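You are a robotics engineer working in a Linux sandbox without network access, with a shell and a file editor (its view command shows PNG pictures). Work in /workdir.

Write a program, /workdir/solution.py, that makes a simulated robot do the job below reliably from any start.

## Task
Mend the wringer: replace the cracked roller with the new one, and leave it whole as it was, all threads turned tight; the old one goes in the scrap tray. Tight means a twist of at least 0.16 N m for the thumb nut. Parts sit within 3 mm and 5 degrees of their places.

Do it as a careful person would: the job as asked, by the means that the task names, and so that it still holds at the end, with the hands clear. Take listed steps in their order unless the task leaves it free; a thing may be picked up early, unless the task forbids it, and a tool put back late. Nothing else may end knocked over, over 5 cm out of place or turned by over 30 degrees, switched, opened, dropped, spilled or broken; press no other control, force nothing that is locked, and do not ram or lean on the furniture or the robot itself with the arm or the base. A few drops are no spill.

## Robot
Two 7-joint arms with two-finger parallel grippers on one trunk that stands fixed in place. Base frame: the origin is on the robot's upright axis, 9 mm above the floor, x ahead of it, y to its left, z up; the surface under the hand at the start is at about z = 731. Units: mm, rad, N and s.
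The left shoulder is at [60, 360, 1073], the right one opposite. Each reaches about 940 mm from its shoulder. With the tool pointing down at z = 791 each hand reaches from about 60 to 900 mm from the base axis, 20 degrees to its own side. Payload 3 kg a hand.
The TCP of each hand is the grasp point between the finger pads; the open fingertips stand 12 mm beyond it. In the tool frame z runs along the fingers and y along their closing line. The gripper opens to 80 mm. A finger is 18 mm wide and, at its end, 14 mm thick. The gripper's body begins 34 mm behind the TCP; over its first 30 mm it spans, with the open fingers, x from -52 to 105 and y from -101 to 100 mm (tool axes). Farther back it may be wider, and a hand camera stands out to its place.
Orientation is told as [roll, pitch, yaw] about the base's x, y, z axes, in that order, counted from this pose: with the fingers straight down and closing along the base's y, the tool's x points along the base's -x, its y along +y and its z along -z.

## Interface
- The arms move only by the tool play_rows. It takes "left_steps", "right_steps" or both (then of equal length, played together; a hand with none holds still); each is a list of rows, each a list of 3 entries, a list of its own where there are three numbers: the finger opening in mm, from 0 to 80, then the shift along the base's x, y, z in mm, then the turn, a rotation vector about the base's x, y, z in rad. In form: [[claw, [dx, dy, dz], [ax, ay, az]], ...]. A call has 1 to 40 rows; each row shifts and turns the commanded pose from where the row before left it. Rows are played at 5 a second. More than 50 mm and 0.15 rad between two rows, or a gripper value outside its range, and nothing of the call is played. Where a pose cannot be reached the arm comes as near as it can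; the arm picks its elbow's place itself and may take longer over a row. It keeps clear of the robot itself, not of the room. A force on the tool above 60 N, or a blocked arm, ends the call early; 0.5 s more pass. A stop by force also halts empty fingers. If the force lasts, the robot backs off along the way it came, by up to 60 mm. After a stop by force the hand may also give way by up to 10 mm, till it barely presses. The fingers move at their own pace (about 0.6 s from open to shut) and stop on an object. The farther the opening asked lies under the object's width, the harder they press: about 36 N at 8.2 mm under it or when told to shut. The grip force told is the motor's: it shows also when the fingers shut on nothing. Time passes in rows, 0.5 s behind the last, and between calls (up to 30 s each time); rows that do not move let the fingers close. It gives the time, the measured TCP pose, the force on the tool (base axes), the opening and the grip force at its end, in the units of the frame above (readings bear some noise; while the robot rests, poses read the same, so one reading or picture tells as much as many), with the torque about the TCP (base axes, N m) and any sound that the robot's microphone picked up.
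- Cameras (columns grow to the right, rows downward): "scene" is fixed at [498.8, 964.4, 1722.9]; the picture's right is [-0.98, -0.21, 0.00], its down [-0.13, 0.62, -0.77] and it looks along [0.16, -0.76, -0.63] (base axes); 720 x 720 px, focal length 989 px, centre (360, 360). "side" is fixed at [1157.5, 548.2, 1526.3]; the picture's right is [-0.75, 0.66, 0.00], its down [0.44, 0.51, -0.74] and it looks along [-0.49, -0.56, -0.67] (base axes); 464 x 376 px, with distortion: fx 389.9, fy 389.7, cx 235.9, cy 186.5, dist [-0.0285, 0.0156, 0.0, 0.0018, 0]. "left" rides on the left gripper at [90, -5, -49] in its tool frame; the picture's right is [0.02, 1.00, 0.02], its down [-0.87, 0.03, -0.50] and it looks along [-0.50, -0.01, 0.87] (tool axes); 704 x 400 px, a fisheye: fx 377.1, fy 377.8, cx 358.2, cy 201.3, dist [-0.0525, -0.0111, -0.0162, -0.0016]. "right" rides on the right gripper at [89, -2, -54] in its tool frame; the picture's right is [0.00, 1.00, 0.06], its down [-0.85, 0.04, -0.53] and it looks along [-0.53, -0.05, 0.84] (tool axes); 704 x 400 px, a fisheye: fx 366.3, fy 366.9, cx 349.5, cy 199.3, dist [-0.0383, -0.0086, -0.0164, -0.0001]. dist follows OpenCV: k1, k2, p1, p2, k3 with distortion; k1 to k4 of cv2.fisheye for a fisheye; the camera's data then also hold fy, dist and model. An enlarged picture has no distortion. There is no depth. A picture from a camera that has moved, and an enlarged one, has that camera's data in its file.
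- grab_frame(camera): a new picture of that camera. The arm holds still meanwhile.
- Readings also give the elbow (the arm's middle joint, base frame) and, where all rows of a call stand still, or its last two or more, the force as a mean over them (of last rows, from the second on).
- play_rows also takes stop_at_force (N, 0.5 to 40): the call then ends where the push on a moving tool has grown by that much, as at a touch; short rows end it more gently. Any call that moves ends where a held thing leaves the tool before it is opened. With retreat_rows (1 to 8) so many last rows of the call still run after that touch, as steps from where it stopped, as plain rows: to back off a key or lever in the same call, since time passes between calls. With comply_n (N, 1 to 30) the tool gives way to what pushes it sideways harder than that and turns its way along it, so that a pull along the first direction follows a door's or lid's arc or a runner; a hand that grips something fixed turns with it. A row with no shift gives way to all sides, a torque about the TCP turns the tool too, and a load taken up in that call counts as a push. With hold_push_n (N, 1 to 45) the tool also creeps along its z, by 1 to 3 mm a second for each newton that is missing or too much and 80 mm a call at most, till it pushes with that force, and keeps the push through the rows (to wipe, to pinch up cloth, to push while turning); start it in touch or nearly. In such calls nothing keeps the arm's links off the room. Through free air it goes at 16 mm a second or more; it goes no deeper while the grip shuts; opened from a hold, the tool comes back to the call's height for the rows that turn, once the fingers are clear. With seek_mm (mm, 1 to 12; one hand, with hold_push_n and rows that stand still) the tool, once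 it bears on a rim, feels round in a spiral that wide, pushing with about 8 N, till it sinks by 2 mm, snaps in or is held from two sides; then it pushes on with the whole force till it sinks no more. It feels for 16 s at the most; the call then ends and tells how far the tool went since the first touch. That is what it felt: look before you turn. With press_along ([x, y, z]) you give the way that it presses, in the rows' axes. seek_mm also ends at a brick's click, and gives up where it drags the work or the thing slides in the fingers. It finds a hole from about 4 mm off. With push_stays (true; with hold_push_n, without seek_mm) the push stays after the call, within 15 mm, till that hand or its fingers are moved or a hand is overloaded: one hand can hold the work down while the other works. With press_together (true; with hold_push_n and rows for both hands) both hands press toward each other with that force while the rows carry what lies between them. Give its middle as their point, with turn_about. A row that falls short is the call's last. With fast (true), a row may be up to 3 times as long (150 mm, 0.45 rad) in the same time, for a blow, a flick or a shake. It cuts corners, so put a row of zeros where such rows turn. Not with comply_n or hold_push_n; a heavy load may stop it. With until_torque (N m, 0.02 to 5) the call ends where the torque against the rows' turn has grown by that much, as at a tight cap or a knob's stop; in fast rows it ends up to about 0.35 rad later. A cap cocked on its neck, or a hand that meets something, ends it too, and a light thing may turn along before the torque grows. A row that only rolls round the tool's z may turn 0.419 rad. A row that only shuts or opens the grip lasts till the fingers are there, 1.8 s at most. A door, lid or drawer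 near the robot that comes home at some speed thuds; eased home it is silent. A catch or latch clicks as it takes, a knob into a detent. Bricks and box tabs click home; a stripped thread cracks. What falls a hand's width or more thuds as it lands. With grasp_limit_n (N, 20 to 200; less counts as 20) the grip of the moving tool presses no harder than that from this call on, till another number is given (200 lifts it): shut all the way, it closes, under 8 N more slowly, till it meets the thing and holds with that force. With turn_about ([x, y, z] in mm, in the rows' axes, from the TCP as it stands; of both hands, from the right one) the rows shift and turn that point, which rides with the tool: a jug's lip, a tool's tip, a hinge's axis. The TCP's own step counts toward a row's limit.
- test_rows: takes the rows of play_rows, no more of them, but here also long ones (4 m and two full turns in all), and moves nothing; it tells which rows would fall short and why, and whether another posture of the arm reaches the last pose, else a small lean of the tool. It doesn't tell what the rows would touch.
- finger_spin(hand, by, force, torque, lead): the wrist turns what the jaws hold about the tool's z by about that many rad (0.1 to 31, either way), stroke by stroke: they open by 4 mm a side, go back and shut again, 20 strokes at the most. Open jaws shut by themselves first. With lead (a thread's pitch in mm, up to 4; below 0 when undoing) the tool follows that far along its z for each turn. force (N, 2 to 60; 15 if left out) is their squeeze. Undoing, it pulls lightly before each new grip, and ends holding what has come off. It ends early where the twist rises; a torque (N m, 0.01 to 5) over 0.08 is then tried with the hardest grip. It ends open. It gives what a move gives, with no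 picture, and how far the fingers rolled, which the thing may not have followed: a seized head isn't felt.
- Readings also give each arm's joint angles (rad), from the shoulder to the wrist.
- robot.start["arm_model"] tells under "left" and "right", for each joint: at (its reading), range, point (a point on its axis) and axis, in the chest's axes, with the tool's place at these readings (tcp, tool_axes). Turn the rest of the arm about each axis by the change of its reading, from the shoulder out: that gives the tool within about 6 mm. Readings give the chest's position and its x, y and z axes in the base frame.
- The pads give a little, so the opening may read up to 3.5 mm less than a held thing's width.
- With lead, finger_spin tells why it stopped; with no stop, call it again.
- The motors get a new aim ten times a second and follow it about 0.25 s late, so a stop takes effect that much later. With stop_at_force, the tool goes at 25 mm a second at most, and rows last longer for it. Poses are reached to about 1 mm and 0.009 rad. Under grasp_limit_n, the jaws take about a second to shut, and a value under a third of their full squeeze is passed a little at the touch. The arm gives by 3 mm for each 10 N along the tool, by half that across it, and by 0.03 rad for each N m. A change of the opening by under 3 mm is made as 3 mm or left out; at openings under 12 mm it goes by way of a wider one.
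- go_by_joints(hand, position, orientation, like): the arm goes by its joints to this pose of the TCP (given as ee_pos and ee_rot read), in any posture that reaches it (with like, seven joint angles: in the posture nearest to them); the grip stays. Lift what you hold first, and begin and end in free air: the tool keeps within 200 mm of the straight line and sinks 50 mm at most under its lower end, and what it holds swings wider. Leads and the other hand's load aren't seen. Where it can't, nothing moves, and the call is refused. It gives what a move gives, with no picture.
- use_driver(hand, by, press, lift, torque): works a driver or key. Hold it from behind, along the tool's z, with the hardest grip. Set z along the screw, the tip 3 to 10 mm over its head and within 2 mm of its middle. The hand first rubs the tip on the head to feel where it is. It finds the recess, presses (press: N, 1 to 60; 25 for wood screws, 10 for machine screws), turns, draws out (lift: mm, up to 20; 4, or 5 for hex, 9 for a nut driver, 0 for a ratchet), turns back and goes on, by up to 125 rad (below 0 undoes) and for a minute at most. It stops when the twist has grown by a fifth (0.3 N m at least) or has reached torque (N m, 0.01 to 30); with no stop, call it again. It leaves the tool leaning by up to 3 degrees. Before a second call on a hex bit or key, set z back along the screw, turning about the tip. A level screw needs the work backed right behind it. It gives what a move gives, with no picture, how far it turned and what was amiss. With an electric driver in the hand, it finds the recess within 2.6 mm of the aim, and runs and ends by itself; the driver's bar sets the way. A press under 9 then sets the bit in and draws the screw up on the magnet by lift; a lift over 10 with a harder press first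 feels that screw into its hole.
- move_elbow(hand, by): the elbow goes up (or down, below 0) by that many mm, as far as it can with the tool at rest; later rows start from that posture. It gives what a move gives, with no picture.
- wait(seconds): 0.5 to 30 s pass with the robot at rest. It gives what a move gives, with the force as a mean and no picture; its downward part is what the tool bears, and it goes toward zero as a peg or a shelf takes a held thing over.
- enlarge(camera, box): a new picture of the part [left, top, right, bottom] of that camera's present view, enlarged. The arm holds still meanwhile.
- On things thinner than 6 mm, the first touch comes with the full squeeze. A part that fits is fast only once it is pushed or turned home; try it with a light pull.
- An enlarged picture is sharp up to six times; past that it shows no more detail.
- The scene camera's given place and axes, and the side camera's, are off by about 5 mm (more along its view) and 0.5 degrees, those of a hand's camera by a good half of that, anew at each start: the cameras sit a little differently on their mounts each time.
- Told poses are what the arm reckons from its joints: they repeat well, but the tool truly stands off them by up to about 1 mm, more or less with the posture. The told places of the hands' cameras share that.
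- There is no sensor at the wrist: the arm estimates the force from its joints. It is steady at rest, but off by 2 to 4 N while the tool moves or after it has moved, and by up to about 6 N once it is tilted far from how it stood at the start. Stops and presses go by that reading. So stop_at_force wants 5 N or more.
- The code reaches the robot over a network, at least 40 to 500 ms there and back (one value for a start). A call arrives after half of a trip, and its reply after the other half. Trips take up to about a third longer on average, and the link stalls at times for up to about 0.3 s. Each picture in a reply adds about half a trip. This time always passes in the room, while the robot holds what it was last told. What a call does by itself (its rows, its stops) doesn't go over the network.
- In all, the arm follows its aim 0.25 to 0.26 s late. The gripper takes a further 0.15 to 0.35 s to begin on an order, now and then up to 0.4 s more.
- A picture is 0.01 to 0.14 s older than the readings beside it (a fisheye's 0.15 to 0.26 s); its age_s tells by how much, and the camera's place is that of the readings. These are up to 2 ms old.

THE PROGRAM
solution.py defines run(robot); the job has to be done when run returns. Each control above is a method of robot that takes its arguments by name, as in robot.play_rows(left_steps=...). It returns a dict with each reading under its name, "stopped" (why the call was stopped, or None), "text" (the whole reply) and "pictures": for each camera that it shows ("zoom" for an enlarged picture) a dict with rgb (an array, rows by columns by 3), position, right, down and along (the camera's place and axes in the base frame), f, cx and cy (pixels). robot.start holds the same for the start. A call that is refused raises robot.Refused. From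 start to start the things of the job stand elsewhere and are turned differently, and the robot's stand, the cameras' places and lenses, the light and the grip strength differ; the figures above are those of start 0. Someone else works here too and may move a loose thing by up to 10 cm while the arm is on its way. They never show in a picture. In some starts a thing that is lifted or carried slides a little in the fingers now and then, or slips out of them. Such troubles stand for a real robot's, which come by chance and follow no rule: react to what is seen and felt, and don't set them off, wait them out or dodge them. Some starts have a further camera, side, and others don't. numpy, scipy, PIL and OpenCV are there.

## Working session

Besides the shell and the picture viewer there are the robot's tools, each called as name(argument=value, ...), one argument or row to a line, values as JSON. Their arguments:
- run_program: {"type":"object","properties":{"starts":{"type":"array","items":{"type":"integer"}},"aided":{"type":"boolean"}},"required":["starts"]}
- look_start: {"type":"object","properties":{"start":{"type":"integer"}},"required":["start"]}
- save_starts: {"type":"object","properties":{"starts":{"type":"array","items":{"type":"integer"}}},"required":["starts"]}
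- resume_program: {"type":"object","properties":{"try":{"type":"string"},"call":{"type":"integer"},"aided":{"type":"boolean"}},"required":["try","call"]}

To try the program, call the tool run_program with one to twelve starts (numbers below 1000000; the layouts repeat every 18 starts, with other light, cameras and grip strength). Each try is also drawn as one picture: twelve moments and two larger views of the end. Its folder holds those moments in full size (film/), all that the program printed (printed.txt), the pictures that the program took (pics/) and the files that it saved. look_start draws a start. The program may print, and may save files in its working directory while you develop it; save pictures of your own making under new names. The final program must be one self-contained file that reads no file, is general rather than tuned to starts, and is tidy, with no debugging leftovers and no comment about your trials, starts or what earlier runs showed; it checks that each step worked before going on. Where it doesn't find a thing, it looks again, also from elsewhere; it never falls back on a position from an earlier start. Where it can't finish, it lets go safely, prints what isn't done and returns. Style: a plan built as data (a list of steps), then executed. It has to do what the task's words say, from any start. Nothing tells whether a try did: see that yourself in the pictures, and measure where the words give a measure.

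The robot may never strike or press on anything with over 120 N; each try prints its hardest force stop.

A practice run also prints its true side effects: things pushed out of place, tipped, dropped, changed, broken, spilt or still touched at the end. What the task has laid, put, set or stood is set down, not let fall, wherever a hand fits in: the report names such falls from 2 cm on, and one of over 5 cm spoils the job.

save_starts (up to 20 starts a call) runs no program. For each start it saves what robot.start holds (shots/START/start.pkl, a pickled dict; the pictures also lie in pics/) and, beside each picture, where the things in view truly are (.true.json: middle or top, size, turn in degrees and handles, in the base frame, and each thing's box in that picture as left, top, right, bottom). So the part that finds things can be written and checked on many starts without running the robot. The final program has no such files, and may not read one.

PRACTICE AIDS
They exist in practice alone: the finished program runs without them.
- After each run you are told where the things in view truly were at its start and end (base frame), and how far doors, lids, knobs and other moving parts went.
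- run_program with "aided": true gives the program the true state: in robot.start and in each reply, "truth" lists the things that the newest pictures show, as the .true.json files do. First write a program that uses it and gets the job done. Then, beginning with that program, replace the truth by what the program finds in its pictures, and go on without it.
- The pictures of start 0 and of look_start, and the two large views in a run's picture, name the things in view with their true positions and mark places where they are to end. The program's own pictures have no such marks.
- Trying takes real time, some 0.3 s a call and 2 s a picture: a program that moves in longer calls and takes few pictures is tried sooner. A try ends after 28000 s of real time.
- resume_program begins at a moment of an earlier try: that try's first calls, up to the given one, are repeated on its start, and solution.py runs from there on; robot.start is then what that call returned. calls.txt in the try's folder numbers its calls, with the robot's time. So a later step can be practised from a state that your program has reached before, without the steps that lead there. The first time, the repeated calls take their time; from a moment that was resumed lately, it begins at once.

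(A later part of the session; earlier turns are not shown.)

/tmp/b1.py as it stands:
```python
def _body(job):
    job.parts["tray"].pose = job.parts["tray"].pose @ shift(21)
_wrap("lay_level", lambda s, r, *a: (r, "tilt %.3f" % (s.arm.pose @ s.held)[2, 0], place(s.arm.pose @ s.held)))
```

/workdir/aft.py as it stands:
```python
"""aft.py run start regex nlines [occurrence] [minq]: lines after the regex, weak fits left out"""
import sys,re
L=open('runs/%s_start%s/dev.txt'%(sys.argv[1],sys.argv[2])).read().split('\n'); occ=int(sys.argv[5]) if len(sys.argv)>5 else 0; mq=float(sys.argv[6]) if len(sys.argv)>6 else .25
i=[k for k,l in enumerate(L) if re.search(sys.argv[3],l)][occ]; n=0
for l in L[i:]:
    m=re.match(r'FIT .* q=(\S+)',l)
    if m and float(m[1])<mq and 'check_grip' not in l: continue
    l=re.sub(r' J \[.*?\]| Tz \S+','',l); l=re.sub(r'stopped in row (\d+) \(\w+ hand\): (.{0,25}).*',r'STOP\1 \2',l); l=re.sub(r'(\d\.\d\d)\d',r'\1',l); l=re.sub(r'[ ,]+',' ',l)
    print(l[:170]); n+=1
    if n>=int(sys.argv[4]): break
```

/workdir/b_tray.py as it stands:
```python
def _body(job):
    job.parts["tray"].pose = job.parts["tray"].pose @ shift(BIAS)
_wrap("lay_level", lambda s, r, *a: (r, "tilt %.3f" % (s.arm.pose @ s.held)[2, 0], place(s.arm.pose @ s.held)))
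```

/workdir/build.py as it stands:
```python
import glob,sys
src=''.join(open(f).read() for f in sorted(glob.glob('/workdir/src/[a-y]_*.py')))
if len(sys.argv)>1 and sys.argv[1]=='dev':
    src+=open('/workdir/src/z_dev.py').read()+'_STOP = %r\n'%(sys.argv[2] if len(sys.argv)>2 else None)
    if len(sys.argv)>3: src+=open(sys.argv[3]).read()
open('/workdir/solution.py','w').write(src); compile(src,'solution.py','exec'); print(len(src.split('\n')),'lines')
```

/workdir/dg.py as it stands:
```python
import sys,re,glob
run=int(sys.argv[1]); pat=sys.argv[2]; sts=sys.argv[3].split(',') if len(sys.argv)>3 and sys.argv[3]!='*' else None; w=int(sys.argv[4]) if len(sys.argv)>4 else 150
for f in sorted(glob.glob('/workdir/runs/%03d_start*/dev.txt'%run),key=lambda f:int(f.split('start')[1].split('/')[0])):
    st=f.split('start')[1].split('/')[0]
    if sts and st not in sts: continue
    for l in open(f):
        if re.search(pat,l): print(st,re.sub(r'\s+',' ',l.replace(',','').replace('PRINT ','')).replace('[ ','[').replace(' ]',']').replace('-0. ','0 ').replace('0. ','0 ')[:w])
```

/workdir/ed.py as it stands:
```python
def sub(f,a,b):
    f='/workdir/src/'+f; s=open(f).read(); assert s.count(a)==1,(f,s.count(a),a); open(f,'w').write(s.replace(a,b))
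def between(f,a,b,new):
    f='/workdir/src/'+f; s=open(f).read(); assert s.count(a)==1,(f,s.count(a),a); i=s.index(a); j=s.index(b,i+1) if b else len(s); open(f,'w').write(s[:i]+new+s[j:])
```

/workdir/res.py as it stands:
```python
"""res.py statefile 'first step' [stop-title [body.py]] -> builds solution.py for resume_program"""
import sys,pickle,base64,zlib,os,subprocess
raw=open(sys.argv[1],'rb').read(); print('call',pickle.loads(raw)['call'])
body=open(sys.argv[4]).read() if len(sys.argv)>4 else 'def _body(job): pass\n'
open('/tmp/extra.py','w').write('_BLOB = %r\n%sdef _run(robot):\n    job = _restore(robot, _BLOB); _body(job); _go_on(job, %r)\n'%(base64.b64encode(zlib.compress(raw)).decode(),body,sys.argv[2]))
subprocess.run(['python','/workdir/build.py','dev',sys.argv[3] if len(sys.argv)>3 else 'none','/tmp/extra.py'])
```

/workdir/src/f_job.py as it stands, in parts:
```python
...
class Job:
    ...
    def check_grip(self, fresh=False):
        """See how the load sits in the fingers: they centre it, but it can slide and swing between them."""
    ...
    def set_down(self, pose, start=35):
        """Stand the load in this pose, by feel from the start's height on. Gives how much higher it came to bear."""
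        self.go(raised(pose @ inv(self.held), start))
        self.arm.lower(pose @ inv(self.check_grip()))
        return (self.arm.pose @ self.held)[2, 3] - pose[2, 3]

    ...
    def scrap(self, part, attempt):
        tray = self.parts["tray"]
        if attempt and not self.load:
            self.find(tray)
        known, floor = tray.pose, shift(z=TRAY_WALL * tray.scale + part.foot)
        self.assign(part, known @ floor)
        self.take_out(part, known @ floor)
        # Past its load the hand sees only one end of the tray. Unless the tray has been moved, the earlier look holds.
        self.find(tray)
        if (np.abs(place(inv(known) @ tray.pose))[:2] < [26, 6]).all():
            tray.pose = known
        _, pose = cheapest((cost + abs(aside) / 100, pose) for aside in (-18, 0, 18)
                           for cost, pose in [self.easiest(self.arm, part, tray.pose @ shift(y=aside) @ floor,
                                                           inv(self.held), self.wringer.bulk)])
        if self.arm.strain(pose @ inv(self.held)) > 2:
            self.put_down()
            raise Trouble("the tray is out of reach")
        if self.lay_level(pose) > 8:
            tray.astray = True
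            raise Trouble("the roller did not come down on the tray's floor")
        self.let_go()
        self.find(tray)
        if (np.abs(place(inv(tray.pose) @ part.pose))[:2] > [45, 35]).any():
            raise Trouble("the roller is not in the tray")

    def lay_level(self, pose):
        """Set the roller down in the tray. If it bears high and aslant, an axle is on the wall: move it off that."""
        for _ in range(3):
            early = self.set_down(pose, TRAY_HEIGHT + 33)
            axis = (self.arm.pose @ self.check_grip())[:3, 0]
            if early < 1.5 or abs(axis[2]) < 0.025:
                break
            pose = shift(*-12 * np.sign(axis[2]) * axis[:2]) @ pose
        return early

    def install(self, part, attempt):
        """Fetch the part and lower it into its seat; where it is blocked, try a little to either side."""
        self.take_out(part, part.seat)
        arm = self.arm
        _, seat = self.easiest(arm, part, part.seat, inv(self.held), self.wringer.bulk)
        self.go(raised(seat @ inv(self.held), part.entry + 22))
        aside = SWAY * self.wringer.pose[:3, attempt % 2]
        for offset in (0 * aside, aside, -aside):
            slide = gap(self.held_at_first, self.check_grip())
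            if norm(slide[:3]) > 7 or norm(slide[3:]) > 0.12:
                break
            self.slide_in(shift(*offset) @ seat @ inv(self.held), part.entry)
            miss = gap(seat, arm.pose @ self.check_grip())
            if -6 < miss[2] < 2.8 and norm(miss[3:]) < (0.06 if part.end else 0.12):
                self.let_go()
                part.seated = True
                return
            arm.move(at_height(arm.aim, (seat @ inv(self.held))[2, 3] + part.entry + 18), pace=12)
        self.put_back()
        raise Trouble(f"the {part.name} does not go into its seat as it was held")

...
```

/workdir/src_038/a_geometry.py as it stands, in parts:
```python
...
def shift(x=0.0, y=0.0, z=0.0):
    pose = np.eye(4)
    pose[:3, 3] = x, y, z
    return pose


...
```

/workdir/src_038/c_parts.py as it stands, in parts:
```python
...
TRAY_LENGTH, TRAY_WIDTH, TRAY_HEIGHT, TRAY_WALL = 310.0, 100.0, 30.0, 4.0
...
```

```bash
cd /workdir && python dg.py 39 'FIT|SET_DOWN|LAY|PRINT|feel|BUG' '*' 170
```

```text
126  c4 t513.2 r 12 feel [781.2 -140.8 842.8] [-0.002 0.079 1.466] F [0.1 -1.7 1.6] Tz 0.17 w 53.4 0.1 J [0.1 1. 0.4 1.2 -0.4 1.1 -1.] 
126 FIT 1 check_grip old roller q=0.79 d=[0 -0.08 -0.65] [0 0 0.06] at [781.12 -140.5 838.89] 0.4s 
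126  c7 t519.3 r 10 feel [780.8 -140.8 889.4] [0.0 0.079 1.466] F [1.2 -1.4 -6.3] Tz -0.16 w 36.4 60.8 J [0.1 0.9 0.4 1.2 -0.4 1.1 -1.] 
126 FIT 2 fit_lying tray q=0.72 d=[-20.41 -0.72 0.] [0 0 -0.59] at [603.69 -424.72 731.83] 0.4s 
126 FIT 3 check_grip old roller q=0.93 d=[1.36 0.22 0.89] [0 -0.43 0.] at [609.22 -403.36 818.18] 0.4s 
126  c14 t539.0 r 30 feel [608.9 -405.6 766.2] [-0.005 0.073 1.291] F [1.1 -1.7 -3.9] Tz 0.08 w 36.4 60.1 J [-0.9 0.8 0.8 2.1 -1.1 0.8 -0.6] stopped in row 21 (right hand): t
126 SET_DOWN old roller 10.3 
126 FIT 4 check_grip old roller q=0.93 d=[-0.12 -0.29 -0.46] [0 -0.46 -0.] at [609.67 -404.46 763.91] 0.4s 
126 LAY_LEVEL 10.25477711096562 tilt 0.004 [609.57 -404.31 764.37] 
126 scrap old roller: the roller did not come down on the tray's floor 
126  c17 t544.0 r 9 feel [607.9 -406.3 805.6] [-0.004 0.085 1.292] F [-0.2 -1.4 -6.5] Tz -0.17 w 36.4 60.7 J [-1. 0.8 0.9 2.1 -1. 0.8 -0.7] 
126 FIT 5 fit_lying tray q=0.74 d=[-20.39 1.45 0.] [0 0 -1.42] at [603.43 -424.36 731.83] 0.4s 
126 FIT 6 check_grip old roller q=0.92 d=[-0.15 -0.57 0.11] [0 -0.83 0.] at [608.1 -406.12 817.16] 0.3s 
126  c24 t562.8 r 30 feel [608.1 -407.4 757.2] [0.0 0.096 1.297] F [0.3 -0.4 -4.8] Tz 0.02 w 36.4 60.6 J [-0.9 0.8 0.8 2.1 -1.1 0.7 -0.7] stopped in row 28 (right hand): the 
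126 SET_DOWN old roller -0.1 
126 FIT 7 check_grip old roller q=0.93 d=[-0.03 -0.16 -0.29] [0 -0.67 -0.] at [608.44 -405.78 753.77] 0.4s 
126 LAY_LEVEL -0.06488897370650193 tilt -0.008 [608.44 -405.74 754.05] 
126 FIT 8 fit_lying tray q=0.71 d=[-19.76 -1.02 0.] [0 0 -0.12] at [604.16 -424.17 731.83] 0.3s 
```

```bash
cd /workdir && python - <<'E'
from ed import sub, between
sub('f_job.py','''        if self.lay_level(pose) > 8:
''','''        if not self.lay_level(pose):
''')
between('f_job.py','''    def lay_level(self, pose):
''','''    def install(self, part, attempt):
''','''    def lay_level(self, pose):
        """Lower the roller into the tray; if an axle bears on the wall, try to either side. Tells whether it lies."""
        for along in (0, 14, -14):
            early = self.set_down(pose @ shift(along), TRAY_HEIGHT + 33)
            aslant = abs((self.arm.pose @ self.check_grip())[2, 0]) > 0.025
            if early < (2 if aslant else 7):
                return True
        return False

''')
E
python dg.py 31 'STEP scrap' '*' 60; for s in 125 127 128 129 130 131 132 133 134 135 136; do python aft.py 031 $s 'STEP scrap' 12 | grep jaws | head -1 | sed "s/^/$s/" | awk '{print $1,$4,$NF}'; done
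```

```text
125 STEP scrap old roller call 187 t 418.3 
126 STEP scrap old roller call 214 t 500.9 
127 STEP scrap old roller call 163 t 372.2 
128 STEP scrap old roller call 191 t 413.9 
129 STEP scrap old roller call 171 t 390.2 
130 STEP scrap old roller call 165 t 341.9 
131 STEP scrap old roller call 170 t 380.6 
132 STEP scrap old roller call 182 t 367.7 
133 STEP scrap old roller call 190 t 401.7 
134 STEP scrap old roller call 195 t 392.8 
135 STEP scrap old roller call 188 t 367.4 
136 STEP scrap old roller call 184 t 404.8 
125 r 46.3
127 r 63.8
128 r 43.3
129 r 56.7
130 r 43.7
131 r 38.9
132 r 59.7
133 r 43.0
134 r 53.8
135 r 68.2
136 r 38.0
```

```bash
cd /workdir && sed 's/BIAS/23/' b_tray.py > /tmp/b1.py; python res.py runs/031_start136/state_scrap_old_roller.pkl 'scrap old roller' 'scrap old roller' /tmp/b1.py
```

```text
1822 lines
call 184
```

resume_program(
  try="031_start136",
  call=184,
)

```text
start 136: the program ran to its end; ended at 484 s after 39 calls; force stops 0; side effects: none; picture: runs/040_start136/film.png
truly, at the start (base frame, mm): new roller middle [622.0, 312.0, 752.0], turned -88.0 degrees; bearing block middle [763.0, 165.0, 871.0], turned -83.0 degrees; bearing block middle [790.0, -60.0, 871.0], turned -83.0 degrees; pressure bar middle [776.0, 52.0, 901.0], turned -83.0 degrees; thumb nut middle [760.0, 195.0, 915.0], turned -83.0 degrees; thumb nut middle [793.0, -90.0, 915.0], turned -83.0 degrees; cracked roller middle [776.0, 52.0, 843.0], turned -83.0 degrees; scrap tray top [656.0, -242.0, 738.0], turned -88.0 degrees; roller cradle middle [581.0, 285.0, 740.0], turned -88.0 degrees
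truly, at the end (base frame, mm): new roller middle [622.0, 312.0, 752.0], turned -88.0 degrees; bearing block middle [644.0, 45.0, 757.0], turned -84.0 degrees; bearing block middle [785.0, -236.0, 757.0], turned -83.0 degrees; pressure bar middle [715.0, 415.0, 741.0], turned -83.0 degrees; thumb nut middle [644.0, 116.0, 740.0], turned -162.0 degrees; thumb nut middle [666.0, -26.0, 740.0], turned 125.0 degrees; cracked roller middle [656.0, -237.0, 756.0], turned -89.0 degrees; scrap tray top [657.0, -242.0, 738.0], turned -89.0 degrees; roller cradle middle [581.0, 285.0, 740.0], turned -88.0 degrees
truly, parts that move: wringer crank turns from 0 (shut) to 360 (open) degrees: -0 at the start, -0 to -0 on the way, -0 at the end
```

```bash
cd /workdir && python dg.py 40 'FIT|SET_DOWN|LAY|PRINT|BUG' '*' 170
```

```text
136 FIT 1 check_grip old roller q=0.91 d=[0 0.27 0.21] [0 0 -0.44] at [775.46 52.17 842.89] 0.3s 
136 FIT 2 fit_lying tray q=0.54 d=[-24.65 0.98 0.] [0 0 -0.72] at [655.58 -244.61 734.07] 0.4s 
136 FIT 3 check_grip old roller q=0.91 d=[-0.59 -0.15 0.06] [0 0.19 0.] at [655.21 -220.57 819.66] 0.3s 
136 SET_DOWN old roller 4.5 
136 FIT 4 check_grip old roller q=0.68 d=[0.07 0.07 -0.63] [0 -1.94 0.] at [654.78 -220 760.46] 0.4s 
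136 FIT 5 check_grip old roller q=0.60 d=[2.55 -0.04 -0.04] [0 -0.24 -0.] at [655.17 -203.43 819.23] 0.3s 
136 SET_DOWN old roller 4.5 
136 FIT 6 check_grip old roller q=0.74 d=[0.09 -0.55 1.51] [0 -3.08 0.] at [656.02 -205.73 762.65] 0.3s 
136 FIT 7 check_grip old roller q=0.94 d=[0 0.4 0.32] [0 -0.04 0.] at [656.02 -233.97 819.74] 0.3s 
136 SET_DOWN old roller 0.4 
136 FIT 8 check_grip old roller q=0.85 d=[0.74 -0.02 0.13] [0 -0.44 0.] at [656.53 -233.43 757.14] 0.3s 
136 LAY_LEVEL True tilt -0.010 [656.26 -234.17 757.02] 
136 FIT 9 fit_lying tray q=0.35 d=[-21.01 -1.51 0.] [0 0 -0.33] at [657.99 -240.91 734.07] 0.5s 
136 FIT 10 fit_lying tray q=0.91 d=[-2.32 2.64 0.] [0 0 1.06] at [657.36 -242.33 734.07] 0.4s 
```

```bash
cd /workdir && sed 's/BIAS/-23/' b_tray.py > /tmp/b1.py; python res.py runs/031_start126/state_scrap_old_roller.pkl 'scrap old roller' 'scrap old roller' /tmp/b1.py
```

```text
1822 lines
call 214
```

resume_program(
  try="031_start126",
  call=214,
)

```text
start 126: the program ran to its end; ended at 572 s after 32 calls; force stops 0; side effects: none; picture: runs/041_start126/film.png
truly, at the start (base frame, mm): new roller middle [792.0, 205.0, 749.0], turned -101.0 degrees; bearing block middle [792.0, -29.0, 867.0], turned -96.0 degrees; bearing block middle [769.0, -252.0, 867.0], turned -96.0 degrees; pressure bar middle [780.0, -141.0, 897.0], turned -96.0 degrees; thumb nut middle [795.0, 1.0, 910.0], turned -96.0 degrees; thumb nut middle [766.0, -282.0, 910.0], turned -96.0 degrees; cracked roller middle [780.0, -141.0, 839.0], turned -96.0 degrees; scrap tray top [601.0, -423.0, 735.0], turned -106.0 degrees
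truly, at the end (base frame, mm): new roller middle [792.0, 205.0, 749.0], turned -101.0 degrees; bearing block middle [684.0, -68.0, 754.0], turned 173.0 degrees; bearing block middle [743.0, -426.0, 754.0], turned -96.0 degrees; pressure bar middle [609.0, -54.0, 738.0], turned -96.0 degrees; thumb nut middle [674.0, 5.0, 737.0], turned 88.0 degrees; thumb nut middle [654.0, -226.0, 737.0], turned -10.0 degrees; cracked roller middle [603.0, -436.0, 754.0], turned -106.0 degrees; scrap tray top [601.0, -424.0, 735.0], turned -106.0 degrees; scrap tray middle [601.0, -424.0, 745.0], turned -106.0 degrees
truly, parts that move: wringer crank turns from 0 (shut) to 360 (open) degrees: -0 at the start, -0 to -0 on the way, -0 at the end
```

```bash
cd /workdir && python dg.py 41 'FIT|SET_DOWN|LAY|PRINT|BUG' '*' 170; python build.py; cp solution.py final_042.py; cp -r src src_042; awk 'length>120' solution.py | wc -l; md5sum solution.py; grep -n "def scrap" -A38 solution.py
```

```text
126 FIT 1 check_grip old roller q=0.81 d=[0 -0.14 -0.46] [0 0 0.21] at [780.86 -140.47 839.09] 0.4s 
126 FIT 2 fit_lying tray q=0.84 d=[2.5 -0.43 0.] [0 0 0.18] at [597.68 -444.94 731.83] 0.5s 
126 FIT 3 check_grip old roller q=0.93 d=[1.15 0.35 0.41] [0 -0.23 -0.] at [596.84 -445.59 817.1] 0.4s 
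126 SET_DOWN old roller 7.5 
126 FIT 4 check_grip old roller q=0.88 d=[-0.21 -0.11 -0.36] [0 1.34 -0.] at [597.39 -447.17 761.23] 0.4s 
126 FIT 5 check_grip old roller q=0.92 d=[0.28 0.54 0.2] [0 -0.11 -0.] at [600.06 -433.85 817.56] 0.3s 
126 SET_DOWN old roller -0.4 
126 FIT 6 check_grip old roller q=0.92 d=[0.26 0.45 -0.17] [0 0.19 0.] at [600.34 -433.29 753.59] 0.3s 
126 LAY_LEVEL True tilt 0.002 [600.81 -433.69 753.76] 
126 FIT 7 fit_lying tray q=0.61 d=[21.89 0.3 0.] [0 0 0.1] at [602.25 -426.08 731.83] 0.5s 
1732 lines
0
9d57f4cd9f25eed49e3e643e1c96b831  solution.py
1588:    def scrap(self, part, attempt):
1589-        tray = self.parts["tray"]
1590-        if attempt and not self.load:
1591-            self.find(tray)
1592-        known, floor = tray.pose, shift(z=TRAY_WALL * tray.scale + part.foot)
1593-        self.assign(part, known @ floor)
1594-        self.take_out(part, known @ floor)
1595-        # Past its load the hand sees only one end of the tray. Unless the tray has been moved, the earlier look holds.
1596-        self.find(tray)
1597-        if (np.abs(place(inv(known) @ tray.pose))[:2] < [26, 6]).all():
1598-            tray.pose = known
1599-        _, pose = cheapest((cost + abs(aside) / 100, pose) for aside in (-18, 0, 18)
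1600-                           for cost, pose in [self.easiest(self.arm, part, tray.pose @ shift(y=aside) @ floor,
1601-                                                           inv(self.held), self.wringer.bulk)])
1602-        if self.arm.strain(pose @ inv(self.held)) > 2:
1603-            self.put_down()
1604-            raise Trouble("the tray is out of reach")
1605-        if not self.lay_level(pose):
1606-            tray.astray = True
1607-            raise Trouble("the roller did not come down on the tray's floor")
1608-        self.let_go()
1609-        self.find(tray)
1610-        if (np.abs(place(inv(tray.pose) @ part.pose))[:2] > [45, 35]).any():
1611-            raise Trouble("the roller is not in the tray")
1612-
1613-    def lay_level(self, pose):
1614-        """Lower the roller into the tray; if an axle bears on the wall, try to either side. Tells whether it lies."""
1615-        for along in (0, 14, -14):
1616-            early = self.set_down(pose @ shift(along), TRAY_HEIGHT + 33)
1617-            aslant = abs((self.arm.pose @ self.check_grip())[2, 0]) > 0.025
1618-            if early < (2 if aslant else 7):
1619-                return True
1620-        return False
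1621-
1622-    def install(self, part, attempt):
1623-        """Fetch the part and lower it into its seat; where it is blocked, try a little to either side."""
1624-        self.take_out(part, part.seat)
1625-        arm = self.arm
1626-        _, seat = self.easiest(arm, part, part.seat, inv(self.held), self.wringer.bulk)
```

run_program(
  starts=[161,162,163,164,165,166,167,168,169,170,171,175],
)

```text
start 161: the program ran to its end; ended at 962 s after 418 calls; force stops 0; side effects: none; picture: runs/042_start161/film.png
truly, at the start (base frame, mm): new roller middle [711.0, 298.0, 761.0], turned -95.0 degrees; bearing block middle [770.0, 141.0, 874.0], turned -85.0 degrees; bearing block middle [790.0, -85.0, 874.0], turned -85.0 degrees; pressure bar middle [780.0, 28.0, 904.0], turned -85.0 degrees; thumb nut middle [767.0, 171.0, 917.0], turned -85.0 degrees; thumb nut middle [793.0, -115.0, 917.0], turned -85.0 degrees; cracked roller middle [780.0, 28.0, 846.0], turned -85.0 degrees; scrap tray top [661.0, -263.0, 741.0], turned -72.0 degrees; scrap tray middle [661.0, -263.0, 751.0], turned -72.0 degrees
truly, at the end (base frame, mm): new roller middle [779.0, 28.0, 846.0], turned -85.0 degrees; bearing block middle [770.0, 142.0, 874.0], turned -85.0 degrees; bearing block middle [790.0, -85.0, 874.0], turned -85.0 degrees; pressure bar middle [780.0, 29.0, 903.0], turned -85.0 degrees; thumb nut middle [767.0, 171.0, 917.0], turned 19.0 degrees; thumb nut middle [793.0, -115.0, 917.0], turned -5.0 degrees; cracked roller middle [659.0, -262.0, 760.0], turned -73.0 degrees; scrap tray top [662.0, -263.0, 741.0], turned -72.0 degrees
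truly, parts that move: wringer crank turns from 0 (shut) to 360 (open) degrees: -0 at the start, -0 to -0 on the way, -0 at the end
The wringer is mended.

start 162: the program ran to its end; ended at 2141 s after 684 calls; force stops 0; side effects: none; picture: runs/042_start162/film.png
truly, at the start (base frame, mm): new roller middle [792.0, 205.0, 749.0], turned -101.0 degrees; bearing block middle [792.0, -29.0, 867.0], turned -96.0 degrees; bearing block middle [769.0, -252.0, 867.0], turned -96.0 degrees; pressure bar middle [780.0, -141.0, 897.0], turned -96.0 degrees; thumb nut middle [795.0, 1.0, 910.0], turned -96.0 degrees; thumb nut middle [765.0, -282.0, 910.0], turned -96.0 degrees; cracked roller middle [780.0, -141.0, 839.0], turned -96.0 degrees; scrap tray top [601.0, -423.0, 735.0], turned -106.0 degrees
truly, at the end (base frame, mm): new roller middle [781.0, -141.0, 839.0], turned -96.0 degrees; bearing block middle [791.0, -30.0, 867.0], turned -96.0 degrees; bearing block middle [963.0, -123.0, 744.0], turned 60.0 degrees; pressure bar middle [614.0, -54.0, 738.0], turned -96.0 degrees; thumb nut middle [674.0, 5.0, 737.0], turned 86.0 degrees; thumb nut middle [655.0, -215.0, 737.0], turned -9.0 degrees; cracked roller middle [602.0, -424.0, 754.0], turned -106.0 degrees; scrap tray top [601.0, -423.0, 735.0], turned -106.0 degrees; scrap tray middle [601.0, -423.0, 745.0], turned -106.0 degrees
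truly, parts that move: wringer crank turns from 0 (shut) to 360 (open) degrees: -0 at the start, -0 to -0 on the way, -0 at the end
install right block: the fingers did not close on the right block
install right block: the fingers did not close on the right block
install right block: the fingers did not close on the right block
install right block: the fingers did not close on the right block
install right block: the fingers did not close on the right block
install right block: the fingers did not close on the right block
Not done: install right block, install bar, run down right nut, run down left nut, tighten left nut, tighten right nut

start 163: the program ran to its end; ended at 952 s after 400 calls; force stops 0; side effects: none; picture: runs/042_start163/film.png
truly, at the start (base frame, mm): new roller middle [650.0, 145.0, 764.0], turned -121.0 degrees; bearing block middle [777.0, 71.0, 888.0], turned -90.0 degrees; bearing block middle [775.0, -165.0, 888.0], turned -90.0 degrees; pressure bar middle [776.0, -47.0, 919.0], turned -90.0 degrees; thumb nut middle [778.0, 103.0, 934.0], turned -90.0 degrees; thumb nut middle [775.0, -197.0, 934.0], turned -90.0 degrees; cracked roller middle [776.0, -47.0, 859.0], turned -90.0 degrees; scrap tray top [629.0, -317.0, 749.0], turned -95.0 degrees; roller cradle middle [632.0, 214.0, 751.0], turned -118.0 degrees; wringer crank middle [776.0, -65.0, 822.0], turned to -0.0 degrees (shut 0.0, open 360.0); scrap tray middle [629.0, -317.0, 759.0], turned -95.0 degrees
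truly, at the end (base frame, mm): new roller middle [777.0, -46.0, 858.0], turned -90.0 degrees; bearing block middle [778.0, 72.0, 888.0], turned -90.0 degrees; bearing block middle [776.0, -166.0, 888.0], turned -91.0 degrees; pressure bar middle [777.0, -48.0, 919.0], turned -91.0 degrees; thumb nut middle [778.0, 103.0, 934.0], turned -54.0 degrees; thumb nut middle [775.0, -197.0, 934.0], turned -147.0 degrees; cracked roller middle [633.0, -318.0, 768.0], turned -94.0 degrees; scrap tray top [630.0, -317.0, 749.0], turned -95.0 degrees; scrap tray middle [630.0, -317.0, 759.0], turned -95.0 degrees
truly, parts that move: wringer crank turns from 0 (shut) to 360 (open) degrees: -0 at the start, -0 to -0 on the way, -0 at the end
The wringer is mended.

start 164: the program ran to its end; ended at 837 s after 415 calls; force stops 0; side effects: none; picture: runs/042_start164/film.png
truly, at the start (base frame, mm): new roller middle [664.0, 267.0, 748.0], turned -59.0 degrees; bearing block middle [787.0, 26.0, 865.0], turned -91.0 degrees; bearing block middle [783.0, -197.0, 865.0], turned -91.0 degrees; pressure bar middle [785.0, -86.0, 894.0], turned -91.0 degrees; thumb nut middle [788.0, 55.0, 908.0], turned -91.0 degrees; thumb nut middle [782.0, -227.0, 908.0], turned -91.0 degrees; cracked roller middle [785.0, -86.0, 837.0], turned -91.0 degrees; scrap tray top [636.0, -361.0, 734.0], turned -99.0 degrees; scrap tray middle [636.0, -361.0, 744.0], turned -99.0 degrees; wringer crank middle [785.0, -103.0, 803.0], turned to -0.0 degrees (shut 0.0, open 360.0)
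truly, at the end (base frame, mm): new roller middle [786.0, -86.0, 837.0], turned -91.0 degrees; bearing block middle [787.0, 26.0, 865.0], turned -91.0 degrees; bearing block middle [783.0, -198.0, 865.0], turned -91.0 degrees; pressure bar middle [785.0, -87.0, 894.0], turned -91.0 degrees; thumb nut middle [788.0, 55.0, 908.0], turned -73.0 degrees; thumb nut middle [782.0, -227.0, 908.0], turned -106.0 degrees; cracked roller middle [638.0, -362.0, 752.0], turned -99.0 degrees; scrap tray top [636.0, -361.0, 734.0], turned -99.0 degrees; scrap tray middle [636.0, -361.0, 744.0], turned -99.0 degrees
truly, parts that move: wringer crank turns from 0 (shut) to 360 (open) degrees: -0 at the start, -0 to -0 on the way, -0 at the end
The wringer is mended.

start 165: the program ran to its end; ended at 909 s after 403 calls; force stops 0; side effects: none; picture: runs/042_start165/film.png
truly, at the start (base frame, mm): new roller middle [697.0, 173.0, 752.0], turned -88.0 degrees; bearing block middle [780.0, 44.0, 870.0], turned -90.0 degrees; bearing block middle [780.0, -181.0, 870.0], turned -90.0 degrees; pressure bar middle [780.0, -68.0, 900.0], turned -90.0 degrees; thumb nut middle [780.0, 74.0, 914.0], turned -90.0 degrees; thumb nut middle [780.0, -211.0, 914.0], turned -90.0 degrees; cracked roller middle [780.0, -68.0, 842.0], turned -90.0 degrees; scrap tray top [626.0, -374.0, 738.0], turned -80.0 degrees; roller cradle middle [635.0, 149.0, 740.0], turned -101.0 degrees
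truly, at the end (base frame, mm): new roller middle [780.0, -68.0, 842.0], turned -90.0 degrees; bearing block middle [780.0, 45.0, 870.0], turned -90.0 degrees; bearing block middle [780.0, -181.0, 870.0], turned -90.0 degrees; pressure bar middle [781.0, -68.0, 900.0], turned -90.0 degrees; thumb nut middle [780.0, 74.0, 914.0], turned -99.0 degrees; thumb nut middle [780.0, -211.0, 914.0], turned -131.0 degrees; cracked roller middle [631.0, -376.0, 757.0], turned -80.0 degrees; scrap tray top [626.0, -374.0, 738.0], turned -80.0 degrees; scrap tray middle [626.0, -374.0, 748.0], turned -80.0 degrees
truly, parts that move: wringer crank turns from 0 (shut) to 360 (open) degrees: -0 at the start, -0 to -0 on the way, -0 at the end
The wringer is mended.

start 166: the program ran to its end; ended at 1317 s after 530 calls; force stops 0; side effects: none; picture: runs/042_start166/film.png
truly, at the start (base frame, mm): new roller middle [677.0, 131.0, 768.0], turned -86.0 degrees; bearing block middle [775.0, 50.0, 891.0], turned -90.0 degrees; bearing block middle [773.0, -185.0, 891.0], turned -90.0 degrees; pressure bar middle [774.0, -68.0, 922.0], turned -90.0 degrees; thumb nut middle [775.0, 81.0, 936.0], turned -90.0 degrees; thumb nut middle [773.0, -217.0, 936.0], turned -90.0 degrees; cracked roller middle [774.0, -68.0, 862.0], turned -90.0 degrees; scrap tray top [627.0, -331.0, 752.0], turned -85.0 degrees; roller cradle middle [618.0, 119.0, 755.0], turned -77.0 degrees
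truly, at the end (base frame, mm): new roller middle [775.0, -68.0, 861.0], turned -90.0 degrees; bearing block middle [775.0, 50.0, 891.0], turned -90.0 degrees; bearing block middle [774.0, -186.0, 891.0], turned -90.0 degrees; pressure bar middle [774.0, -68.0, 922.0], turned -91.0 degrees; thumb nut middle [775.0, 81.0, 936.0], turned -65.0 degrees; thumb nut middle [773.0, -217.0, 936.0], turned -97.0 degrees; cracked roller middle [634.0, -331.0, 772.0], turned -85.0 degrees; scrap tray top [628.0, -331.0, 752.0], turned -85.0 degrees; scrap tray middle [628.0, -331.0, 763.0], turned -85.0 degrees
truly, parts that move: wringer crank turns from 0 (shut) to 360 (open) degrees: -0 at the start, -0 to -0 on the way, -0 at the end
remove bar: it slipped out of the fingers
install new roller: the new roller does not go into its seat as it was held
install new roller: the new roller does not go into its seat as it was held
The wringer is mended.

start 167: the program ran to its end; ended at 858 s after 388 calls; force stops 0; side effects: none; picture: runs/042_start167/film.png
truly, at the start (base frame, mm): new roller middle [675.0, 173.0, 758.0], turned -108.0 degrees; bearing block middle [770.0, 44.0, 870.0], turned -90.0 degrees; bearing block middle [770.0, -181.0, 870.0], turned -90.0 degrees; pressure bar middle [770.0, -69.0, 900.0], turned -90.0 degrees; thumb nut middle [770.0, 74.0, 913.0], turned -90.0 degrees; thumb nut middle [770.0, -211.0, 913.0], turned -90.0 degrees; cracked roller middle [770.0, -69.0, 842.0], turned -90.0 degrees; scrap tray top [631.0, -365.0, 738.0], turned -104.0 degrees; scrap tray middle [631.0, -365.0, 748.0], turned -104.0 degrees; roller cradle middle [666.0, 144.0, 740.0], turned -108.0 degrees
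truly, at the end (base frame, mm): new roller middle [771.0, -68.0, 842.0], turned -90.0 degrees; bearing block middle [771.0, 44.0, 870.0], turned -90.0 degrees; bearing block middle [770.0, -181.0, 870.0], turned -91.0 degrees; pressure bar middle [770.0, -69.0, 899.0], turned -90.0 degrees; thumb nut middle [770.0, 74.0, 913.0], turned -155.0 degrees; thumb nut middle [770.0, -211.0, 913.0], turned 173.0 degrees; cracked roller middle [615.0, -362.0, 757.0], turned -104.0 degrees; scrap tray top [632.0, -365.0, 738.0], turned -104.0 degrees; scrap tray middle [632.0, -365.0, 748.0], turned -104.0 degrees
truly, parts that move: wringer crank turns from 0 (shut) to 360 (open) degrees: -0 at the start, -0 to -0 on the way, -0 at the end
The wringer is mended.

start 168: the program ran to its end; ended at 835 s after 408 calls; force stops 0; side effects: none; picture: runs/042_start168/film.png
truly, at the start (base frame, mm): new roller middle [620.0, 297.0, 765.0], turned -100.0 degrees; bearing block middle [784.0, 83.0, 876.0], turned -95.0 degrees; bearing block middle [765.0, -138.0, 876.0], turned -95.0 degrees; pressure bar middle [774.0, -28.0, 905.0], turned -95.0 degrees; thumb nut middle [786.0, 113.0, 918.0], turned -95.0 degrees; thumb nut middle [762.0, -168.0, 918.0], turned -95.0 degrees; cracked roller middle [774.0, -28.0, 848.0], turned -95.0 degrees; scrap tray top [582.0, -293.0, 744.0], turned -98.0 degrees; scrap tray middle [582.0, -293.0, 755.0], turned -98.0 degrees; wringer crank middle [773.0, -45.0, 814.0], turned to -0.0 degrees (shut 0.0, open 360.0)
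truly, at the end (base frame, mm): new roller middle [775.0, -27.0, 848.0], turned -95.0 degrees; bearing block middle [784.0, 84.0, 875.0], turned -95.0 degrees; bearing block middle [765.0, -138.0, 875.0], turned -95.0 degrees; pressure bar middle [774.0, -27.0, 904.0], turned -95.0 degrees; thumb nut middle [786.0, 113.0, 918.0], turned -62.0 degrees; thumb nut middle [762.0, -168.0, 918.0], turned -106.0 degrees; cracked roller middle [585.0, -295.0, 763.0], turned -98.0 degrees; scrap tray top [582.0, -293.0, 745.0], turned -98.0 degrees; scrap tray middle [582.0, -293.0, 755.0], turned -98.0 degrees; roller cradle middle [620.0, 297.0, 747.0], turned -100.0 degrees
truly, parts that move: wringer crank turns from 0 (shut) to 360 (open) degrees: -0 at the start, -0 to -0 on the way, -0 at the end
The wringer is mended.

start 169: the program ran to its end; ended at 913 s after 424 calls; force stops 0; side effects: none; picture: runs/042_start169/film.png
truly, at the start (base frame, mm): new roller middle [635.0, 213.0, 757.0], turned -118.0 degrees; bearing block middle [767.0, 132.0, 876.0], turned -86.0 degrees; bearing block middle [783.0, -105.0, 876.0], turned -86.0 degrees; pressure bar middle [775.0, 13.0, 907.0], turned -86.0 degrees; thumb nut middle [765.0, 163.0, 921.0], turned -86.0 degrees; thumb nut middle [785.0, -137.0, 921.0], turned -86.0 degrees; cracked roller middle [775.0, 13.0, 846.0], turned -86.0 degrees; scrap tray top [650.0, -269.0, 736.0], turned -99.0 degrees; roller cradle middle [634.0, 213.0, 738.0], turned -118.0 degrees; wringer crank middle [776.0, -5.0, 810.0], turned to -0.0 degrees (shut 0.0, open 360.0)
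truly, at the end (base frame, mm): new roller middle [774.0, 13.0, 846.0], turned -86.0 degrees; bearing block middle [767.0, 133.0, 876.0], turned -86.0 degrees; bearing block middle [783.0, -106.0, 876.0], turned -86.0 degrees; pressure bar middle [776.0, 14.0, 907.0], turned -86.0 degrees; thumb nut middle [765.0, 163.0, 921.0], turned -146.0 degrees; thumb nut middle [785.0, -137.0, 921.0], turned 152.0 degrees; cracked roller middle [651.0, -270.0, 756.0], turned -99.0 degrees; scrap tray top [650.0, -269.0, 736.0], turned -99.0 degrees
truly, parts that move: wringer crank turns from 0 (shut) to 360 (open) degrees: -0 at the start, -0 to -0 on the way, -0 at the end
The wringer is mended.

start 170: the program ran to its end; ended at 916 s after 454 calls; force stops 0; side effects: none; picture: runs/042_start170/film.png
truly, at the start (base frame, mm): new roller middle [664.0, 201.0, 760.0], turned -93.0 degrees; bearing block middle [793.0, -30.0, 877.0], turned -96.0 degrees; bearing block middle [767.0, -264.0, 877.0], turned -96.0 degrees; pressure bar middle [780.0, -147.0, 908.0], turned -96.0 degrees; thumb nut middle [797.0, 1.0, 922.0], turned -96.0 degrees; thumb nut middle [764.0, -295.0, 922.0], turned -96.0 degrees; cracked roller middle [780.0, -147.0, 848.0], turned -96.0 degrees; scrap tray top [617.0, -420.0, 738.0], turned -100.0 degrees; scrap tray middle [617.0, -420.0, 749.0], turned -100.0 degrees; wringer crank middle [778.0, -165.0, 812.0], turned to -0.0 degrees (shut 0.0, open 360.0); roller cradle middle [664.0, 201.0, 741.0], turned -93.0 degrees
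truly, at the end (base frame, mm): new roller middle [780.0, -146.0, 848.0], turned -96.0 degrees; bearing block middle [793.0, -29.0, 877.0], turned -96.0 degrees; bearing block middle [767.0, -264.0, 877.0], turned -97.0 degrees; pressure bar middle [780.0, -147.0, 908.0], turned -97.0 degrees; thumb nut middle [797.0, 1.0, 922.0], turned -90.0 degrees; thumb nut middle [764.0, -295.0, 922.0], turned -102.0 degrees; cracked roller middle [622.0, -421.0, 758.0], turned -100.0 degrees; scrap tray top [617.0, -420.0, 738.0], turned -100.0 degrees; scrap tray middle [617.0, -420.0, 749.0], turned -100.0 degrees
truly, parts that move: wringer crank turns from 0 (shut) to 360 (open) degrees: -0 at the start, -0 to -0 on the way, -0 at the end
The wringer is mended.

start 171: the program ran to its end; ended at 990 s after 430 calls; force stops 0; side effects: none; picture: runs/042_start171/film.png
truly, at the start (base frame, mm): new roller middle [724.0, 217.0, 750.0], turned -84.0 degrees; bearing block middle [770.0, -43.0, 874.0], turned -97.0 degrees; bearing block middle [742.0, -277.0, 874.0], turned -97.0 degrees; pressure bar middle [756.0, -160.0, 905.0], turned -97.0 degrees; thumb nut middle [774.0, -12.0, 920.0], turned -97.0 degrees; thumb nut middle [738.0, -309.0, 920.0], turned -97.0 degrees; cracked roller middle [756.0, -160.0, 845.0], turned -97.0 degrees; scrap tray top [595.0, -419.0, 735.0], turned -79.0 degrees
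truly, at the end (base frame, mm): new roller middle [756.0, -160.0, 845.0], turned -97.0 degrees; bearing block middle [770.0, -42.0, 874.0], turned -97.0 degrees; bearing block middle [743.0, -278.0, 874.0], turned -97.0 degrees; pressure bar middle [756.0, -160.0, 905.0], turned -97.0 degrees; thumb nut middle [774.0, -12.0, 920.0], turned -113.0 degrees; thumb nut middle [738.0, -309.0, 920.0], turned -169.0 degrees; cracked roller middle [599.0, -419.0, 755.0], turned -79.0 degrees; scrap tray top [595.0, -419.0, 735.0], turned -79.0 degrees; scrap tray middle [595.0, -419.0, 746.0], turned -79.0 degrees
truly, parts that move: wringer crank turns from 0 (shut) to 360 (open) degrees: -0 at the start, -0 to -0 on the way, -0 at the end
The wringer is mended.

start 175: the program ran to its end; ended at 933 s after 432 calls; force stops 0; side effects: none; picture: runs/042_start175/film.png
truly, at the start (base frame, mm): new roller middle [304.0, 559.0, 768.0], turned -54.0 degrees; bearing block middle [563.0, 557.0, 878.0], turned -49.0 degrees; bearing block middle [707.0, 389.0, 878.0], turned -49.0 degrees; pressure bar middle [635.0, 473.0, 907.0], turned -49.0 degrees; thumb nut middle [544.0, 580.0, 921.0], turned -49.0 degrees; thumb nut middle [727.0, 366.0, 921.0], turned -49.0 degrees; cracked roller middle [635.0, 473.0, 850.0], turned -49.0 degrees; scrap tray top [707.0, 176.0, 747.0], turned -49.0 degrees; scrap tray middle [707.0, 176.0, 757.0], turned -49.0 degrees; roller cradle middle [304.0, 559.0, 750.0], turned -54.0 degrees
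truly, at the end (base frame, mm): new roller middle [635.0, 472.0, 850.0], turned -49.0 degrees; bearing block middle [563.0, 558.0, 878.0], turned -49.0 degrees; bearing block middle [708.0, 389.0, 878.0], turned -50.0 degrees; pressure bar middle [635.0, 472.0, 907.0], turned -50.0 degrees; thumb nut middle [544.0, 580.0, 921.0], turned -117.0 degrees; thumb nut middle [727.0, 366.0, 921.0], turned -114.0 degrees; cracked roller middle [709.0, 179.0, 766.0], turned -49.0 degrees; scrap tray top [708.0, 176.0, 747.0], turned -49.0 degrees; roller cradle middle [303.0, 559.0, 750.0], turned -54.0 degrees; wringer crank middle [646.0, 460.0, 817.0], turned to -0.0 degrees (shut 0.0, open 360.0)
truly, parts that move: wringer crank turns from 0 (shut) to 360 (open) degrees: -0 at the start, -0 to -0 on the way, -0 at the end
The wringer is mended.
```

View /workdir/runs/042_start162/film.png

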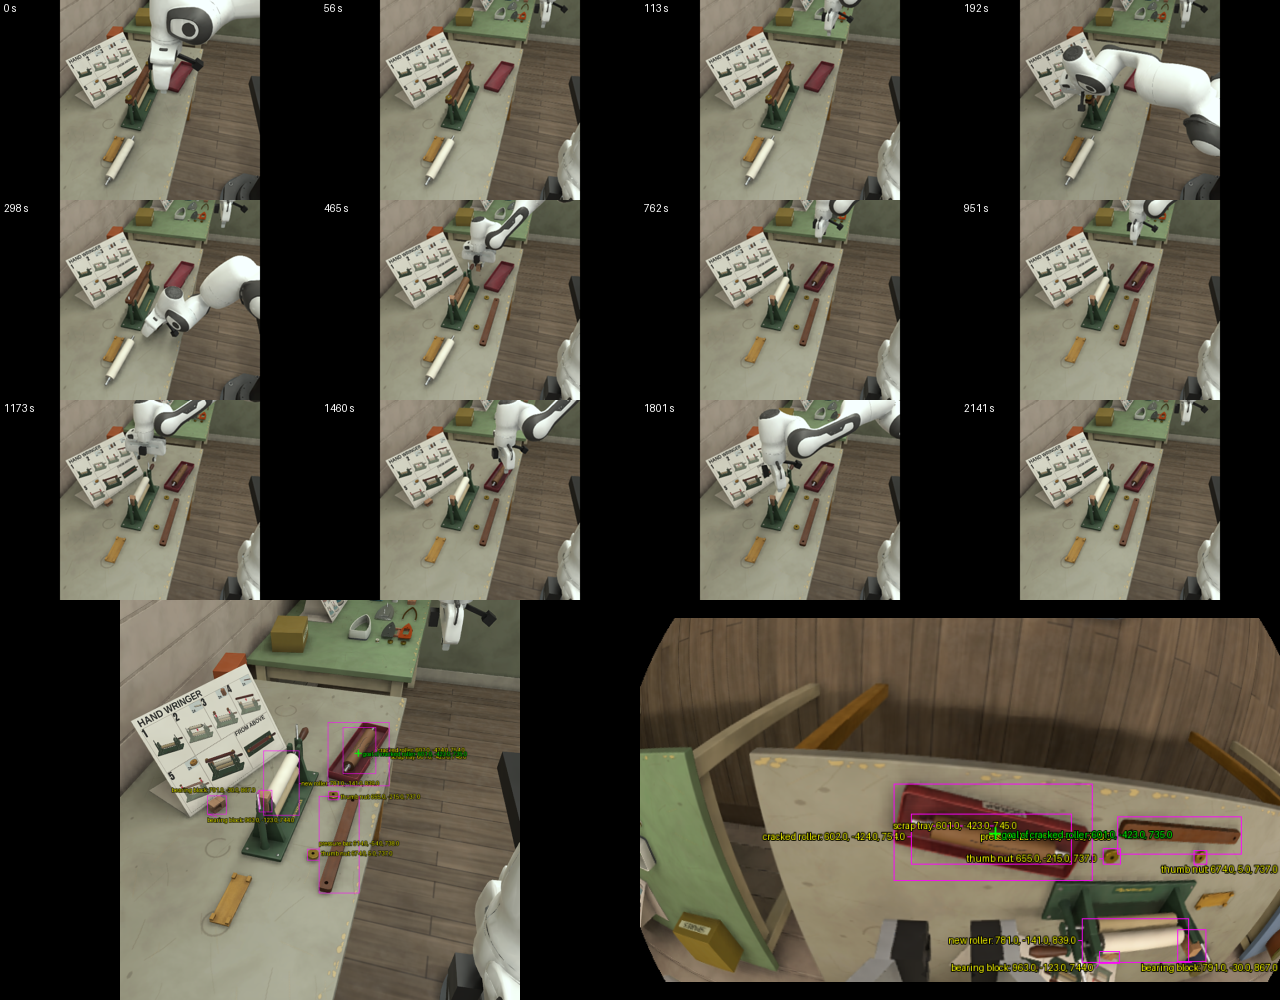

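```bash
cd /workdir; ls runs/042_start162/pics | grep png | tr '\n' ' ' | sed 's/.png//g;s/_zoom/z/g'; echo; grep "grab_frame" runs/042_start162/calls.txt | awk '{print $1"@"$2}' | tr '\n' ' '; grep -n "class Block" -A52 src/e_things.py | cut -d- -f2-
```

```text
000_left 000_right 000_scene 000_side 001z 006z 010z 015z 020z 025z 039z 043z 048z 056z 061z 074_right 075z 080_left 081z 163z 167z 215z 219z 229z 234z 243z 248z 258z 265z 275z 279_right 282z 286z 295_right 303z 307z 311z 319z 330z 334z 339z 347z 352z 355_right 356z 357z 358z 362_right 363z 364z 365z 369_right 370z 371z 372z 375_right 376z 377z 378z 382_right 383z 384z 385z 388_right 389z 390z 392z 396_left 397z 398z 399z 403_left 404z 405z 406z 410z 420_right 421z 422z 423z 426_right 427z 428z 429z 433_right 434z 435z 436z 439_right 440z 441z 442z 448_right 449z 450z 451z 454_right 455z 456z 457z 466_left 467z 468z 469z 472_left 473z 474z 475z 480z 491_right 492z 493z 494z 497_right 498z 499z 500z 504_right 505z 506z 507z 510_right 511z 512z 513z 516_right 517z 518z 520z 523_right 524z 525z 526z 532_left 533z 534z 535z 539_left 540z 541z 542z 548z 557_right 558z 559z 560z 564_right 565z 566z 567z 570_right 571z 572z 573z 576_right 577z 578z 579z 582_right 583z 585z 586z 591_right 592z 593z 594z 598_left 599z 600z 601z 605_left 606z 607z 608z 612z 621_right 622z 623z 624z 627_right 628z 629z 630z 634_right 635z 636z 637z 640_right 641z 642z 643z 646_right 647z 648z 649z 652_right 653z 654z 656z 662_left 663z 664z 665z 670_left 671z 672z 673z 677z 687_right 688z 689z 690z 693_right 694z 695z 696z 699_right 700z 701z 702z 705_right 706z 707z 708z 714_right 715z 716z 717z 720_right 721z 722z 723z 729_left 730z 731z 732z 735_left 736z 737z 738z 745z 
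58@115.2 63@124.2 237@533.6 252@570.0 308@706.6 314@735.4 320@763.5 326@791.0 332@818.9 338@846.8 345@878.2 351@904.1 367@951.6 373@976.8 379@1002.1 385@1027.3 393@1055.9 399@1082.9 410@1118.3 416@1144.5 434@1195.1 440@1221.2 446@1247.3 452@1272.8 458@1298.8 464@1325.2 473@1359.5 479@1385.9 497@1436.7 503@1461.9 509@1486.6 515@1511.0 521@1536.8 529@1565.3 536@1594.7 542@1619.8 558@1666.5 564@1691.3 570@1716.5 576@1741.0 582@1767.1 588@1793.5 597@1826.0 605@1854.5 621@1901.4 627@1926.1 633@1951.4 639@1976.4 647@2004.7 653@2030.4 662@2064.3 668@2091.1 78:class Block(Part):
    entry = 23.0
    doubles = ("nut", "block", "bar", "roller")
    rests = (np.eye(4), *(turn(y=np.pi / 2) @ turn(z=yaw) for yaw in QUARTERS))

    def lookalikes(self):
        lying = [turn(z=yaw) @ rest for rest in self.rests[1:3] for yaw in QUARTERS]
        return lying + [turn(z=yaw) @ turn(x=over) for over in QUARTERS[::2] for yaw in QUARTERS[:2]]

    def patch(self):
        return self.scale * np.array([18, 44, 32])

    def by_groove(self, view, pose):
        """The pose or its quarter turn. Their outlines are much alike, but a groove shows two steps in brightness."""
        sight = place(view.pose) - place(pose)
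        side = max((pose @ turn(z=yaw) for yaw in QUARTERS), key=lambda option: option[:3, 1] @ sight)
        if side[:3, 1] @ sight < 0.3 * norm(sight):
            return pose
        face = self.scale * box(np.linspace(-11.5, 11.5, 70), [14], np.linspace(-28, -12, 9))
        brightness = sample(view.tones, view.pixels(apply(side, face)).reshape(70, 9, 2))[..., 0].mean(1)
        steps = np.abs(brightness[4:] - brightness[:-4])
        grooved = min(steps[:20].max(), steps[-20:].max()) > 0.1
        return same_way_round(side if grooved else side @ turn(z=np.pi / 2), pose)

    def grasps(self, pose):
        if pose[2, 2] > 0.5:
            return [(cost + lean, turn(z=yaw) @ shift(z=8 * self.scale + up) @ turn(y=-lean))
                    for cost, yaw in zip(2 * [0, MAKESHIFT], QUARTERS) for lean, up in ((0, 1), (0.15, 3.5), (0.35, 2))]
        # A toppled block is gripped aslant, to stand it up; or from above, even askew, to lay it where there is room.
        aslant = [(0, shift(-4.5, 0, 2.3) @ turn(y=-0.7)), (0.2, shift(4.5, 0, 1.5) @ turn(y=1.05))]
        top = shift(4.5, 0, -16 * self.scale) @ turn(y=np.pi / 2)
        above = [(MAKESHIFT + abs(lean) + 2 * abs(skew), top @ turn(z=yaw + skew) @ turn(y=lean) @ shift(z=back))
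                 for yaw in QUARTERS for skew in np.linspace(-0.62, 0.62, 5)
                 for lean, back in ((0, 0), (-0.55, 7), (0.5, 4), (0.95, 7))]
        return [(cost, turn(z=yaw) @ grasp) for yaw in QUARTERS for cost, grasp in aslant + above
                if (pose @ turn(z=yaw) @ grasp)[2, 2] > 0.5]


class Bar(Part):
    end = 170.0
    entry = 28.0
    doubles = ("tray", "old roller")

    def grasps(self, pose):
        return [(lean + along / 150, turn(z=yaw) @ shift(-along, 0, 7.5 * self.scale + 0.5) @ turn(y=-lean))
                for yaw in QUARTERS[::2] for lean in (0, 0.08, 0.15) for along in (0, 20, 40)]


class Roller(Part):
    end = 100.0
    entry = 33.0
    certain = 0.36
    doubles = ("roller",)
```

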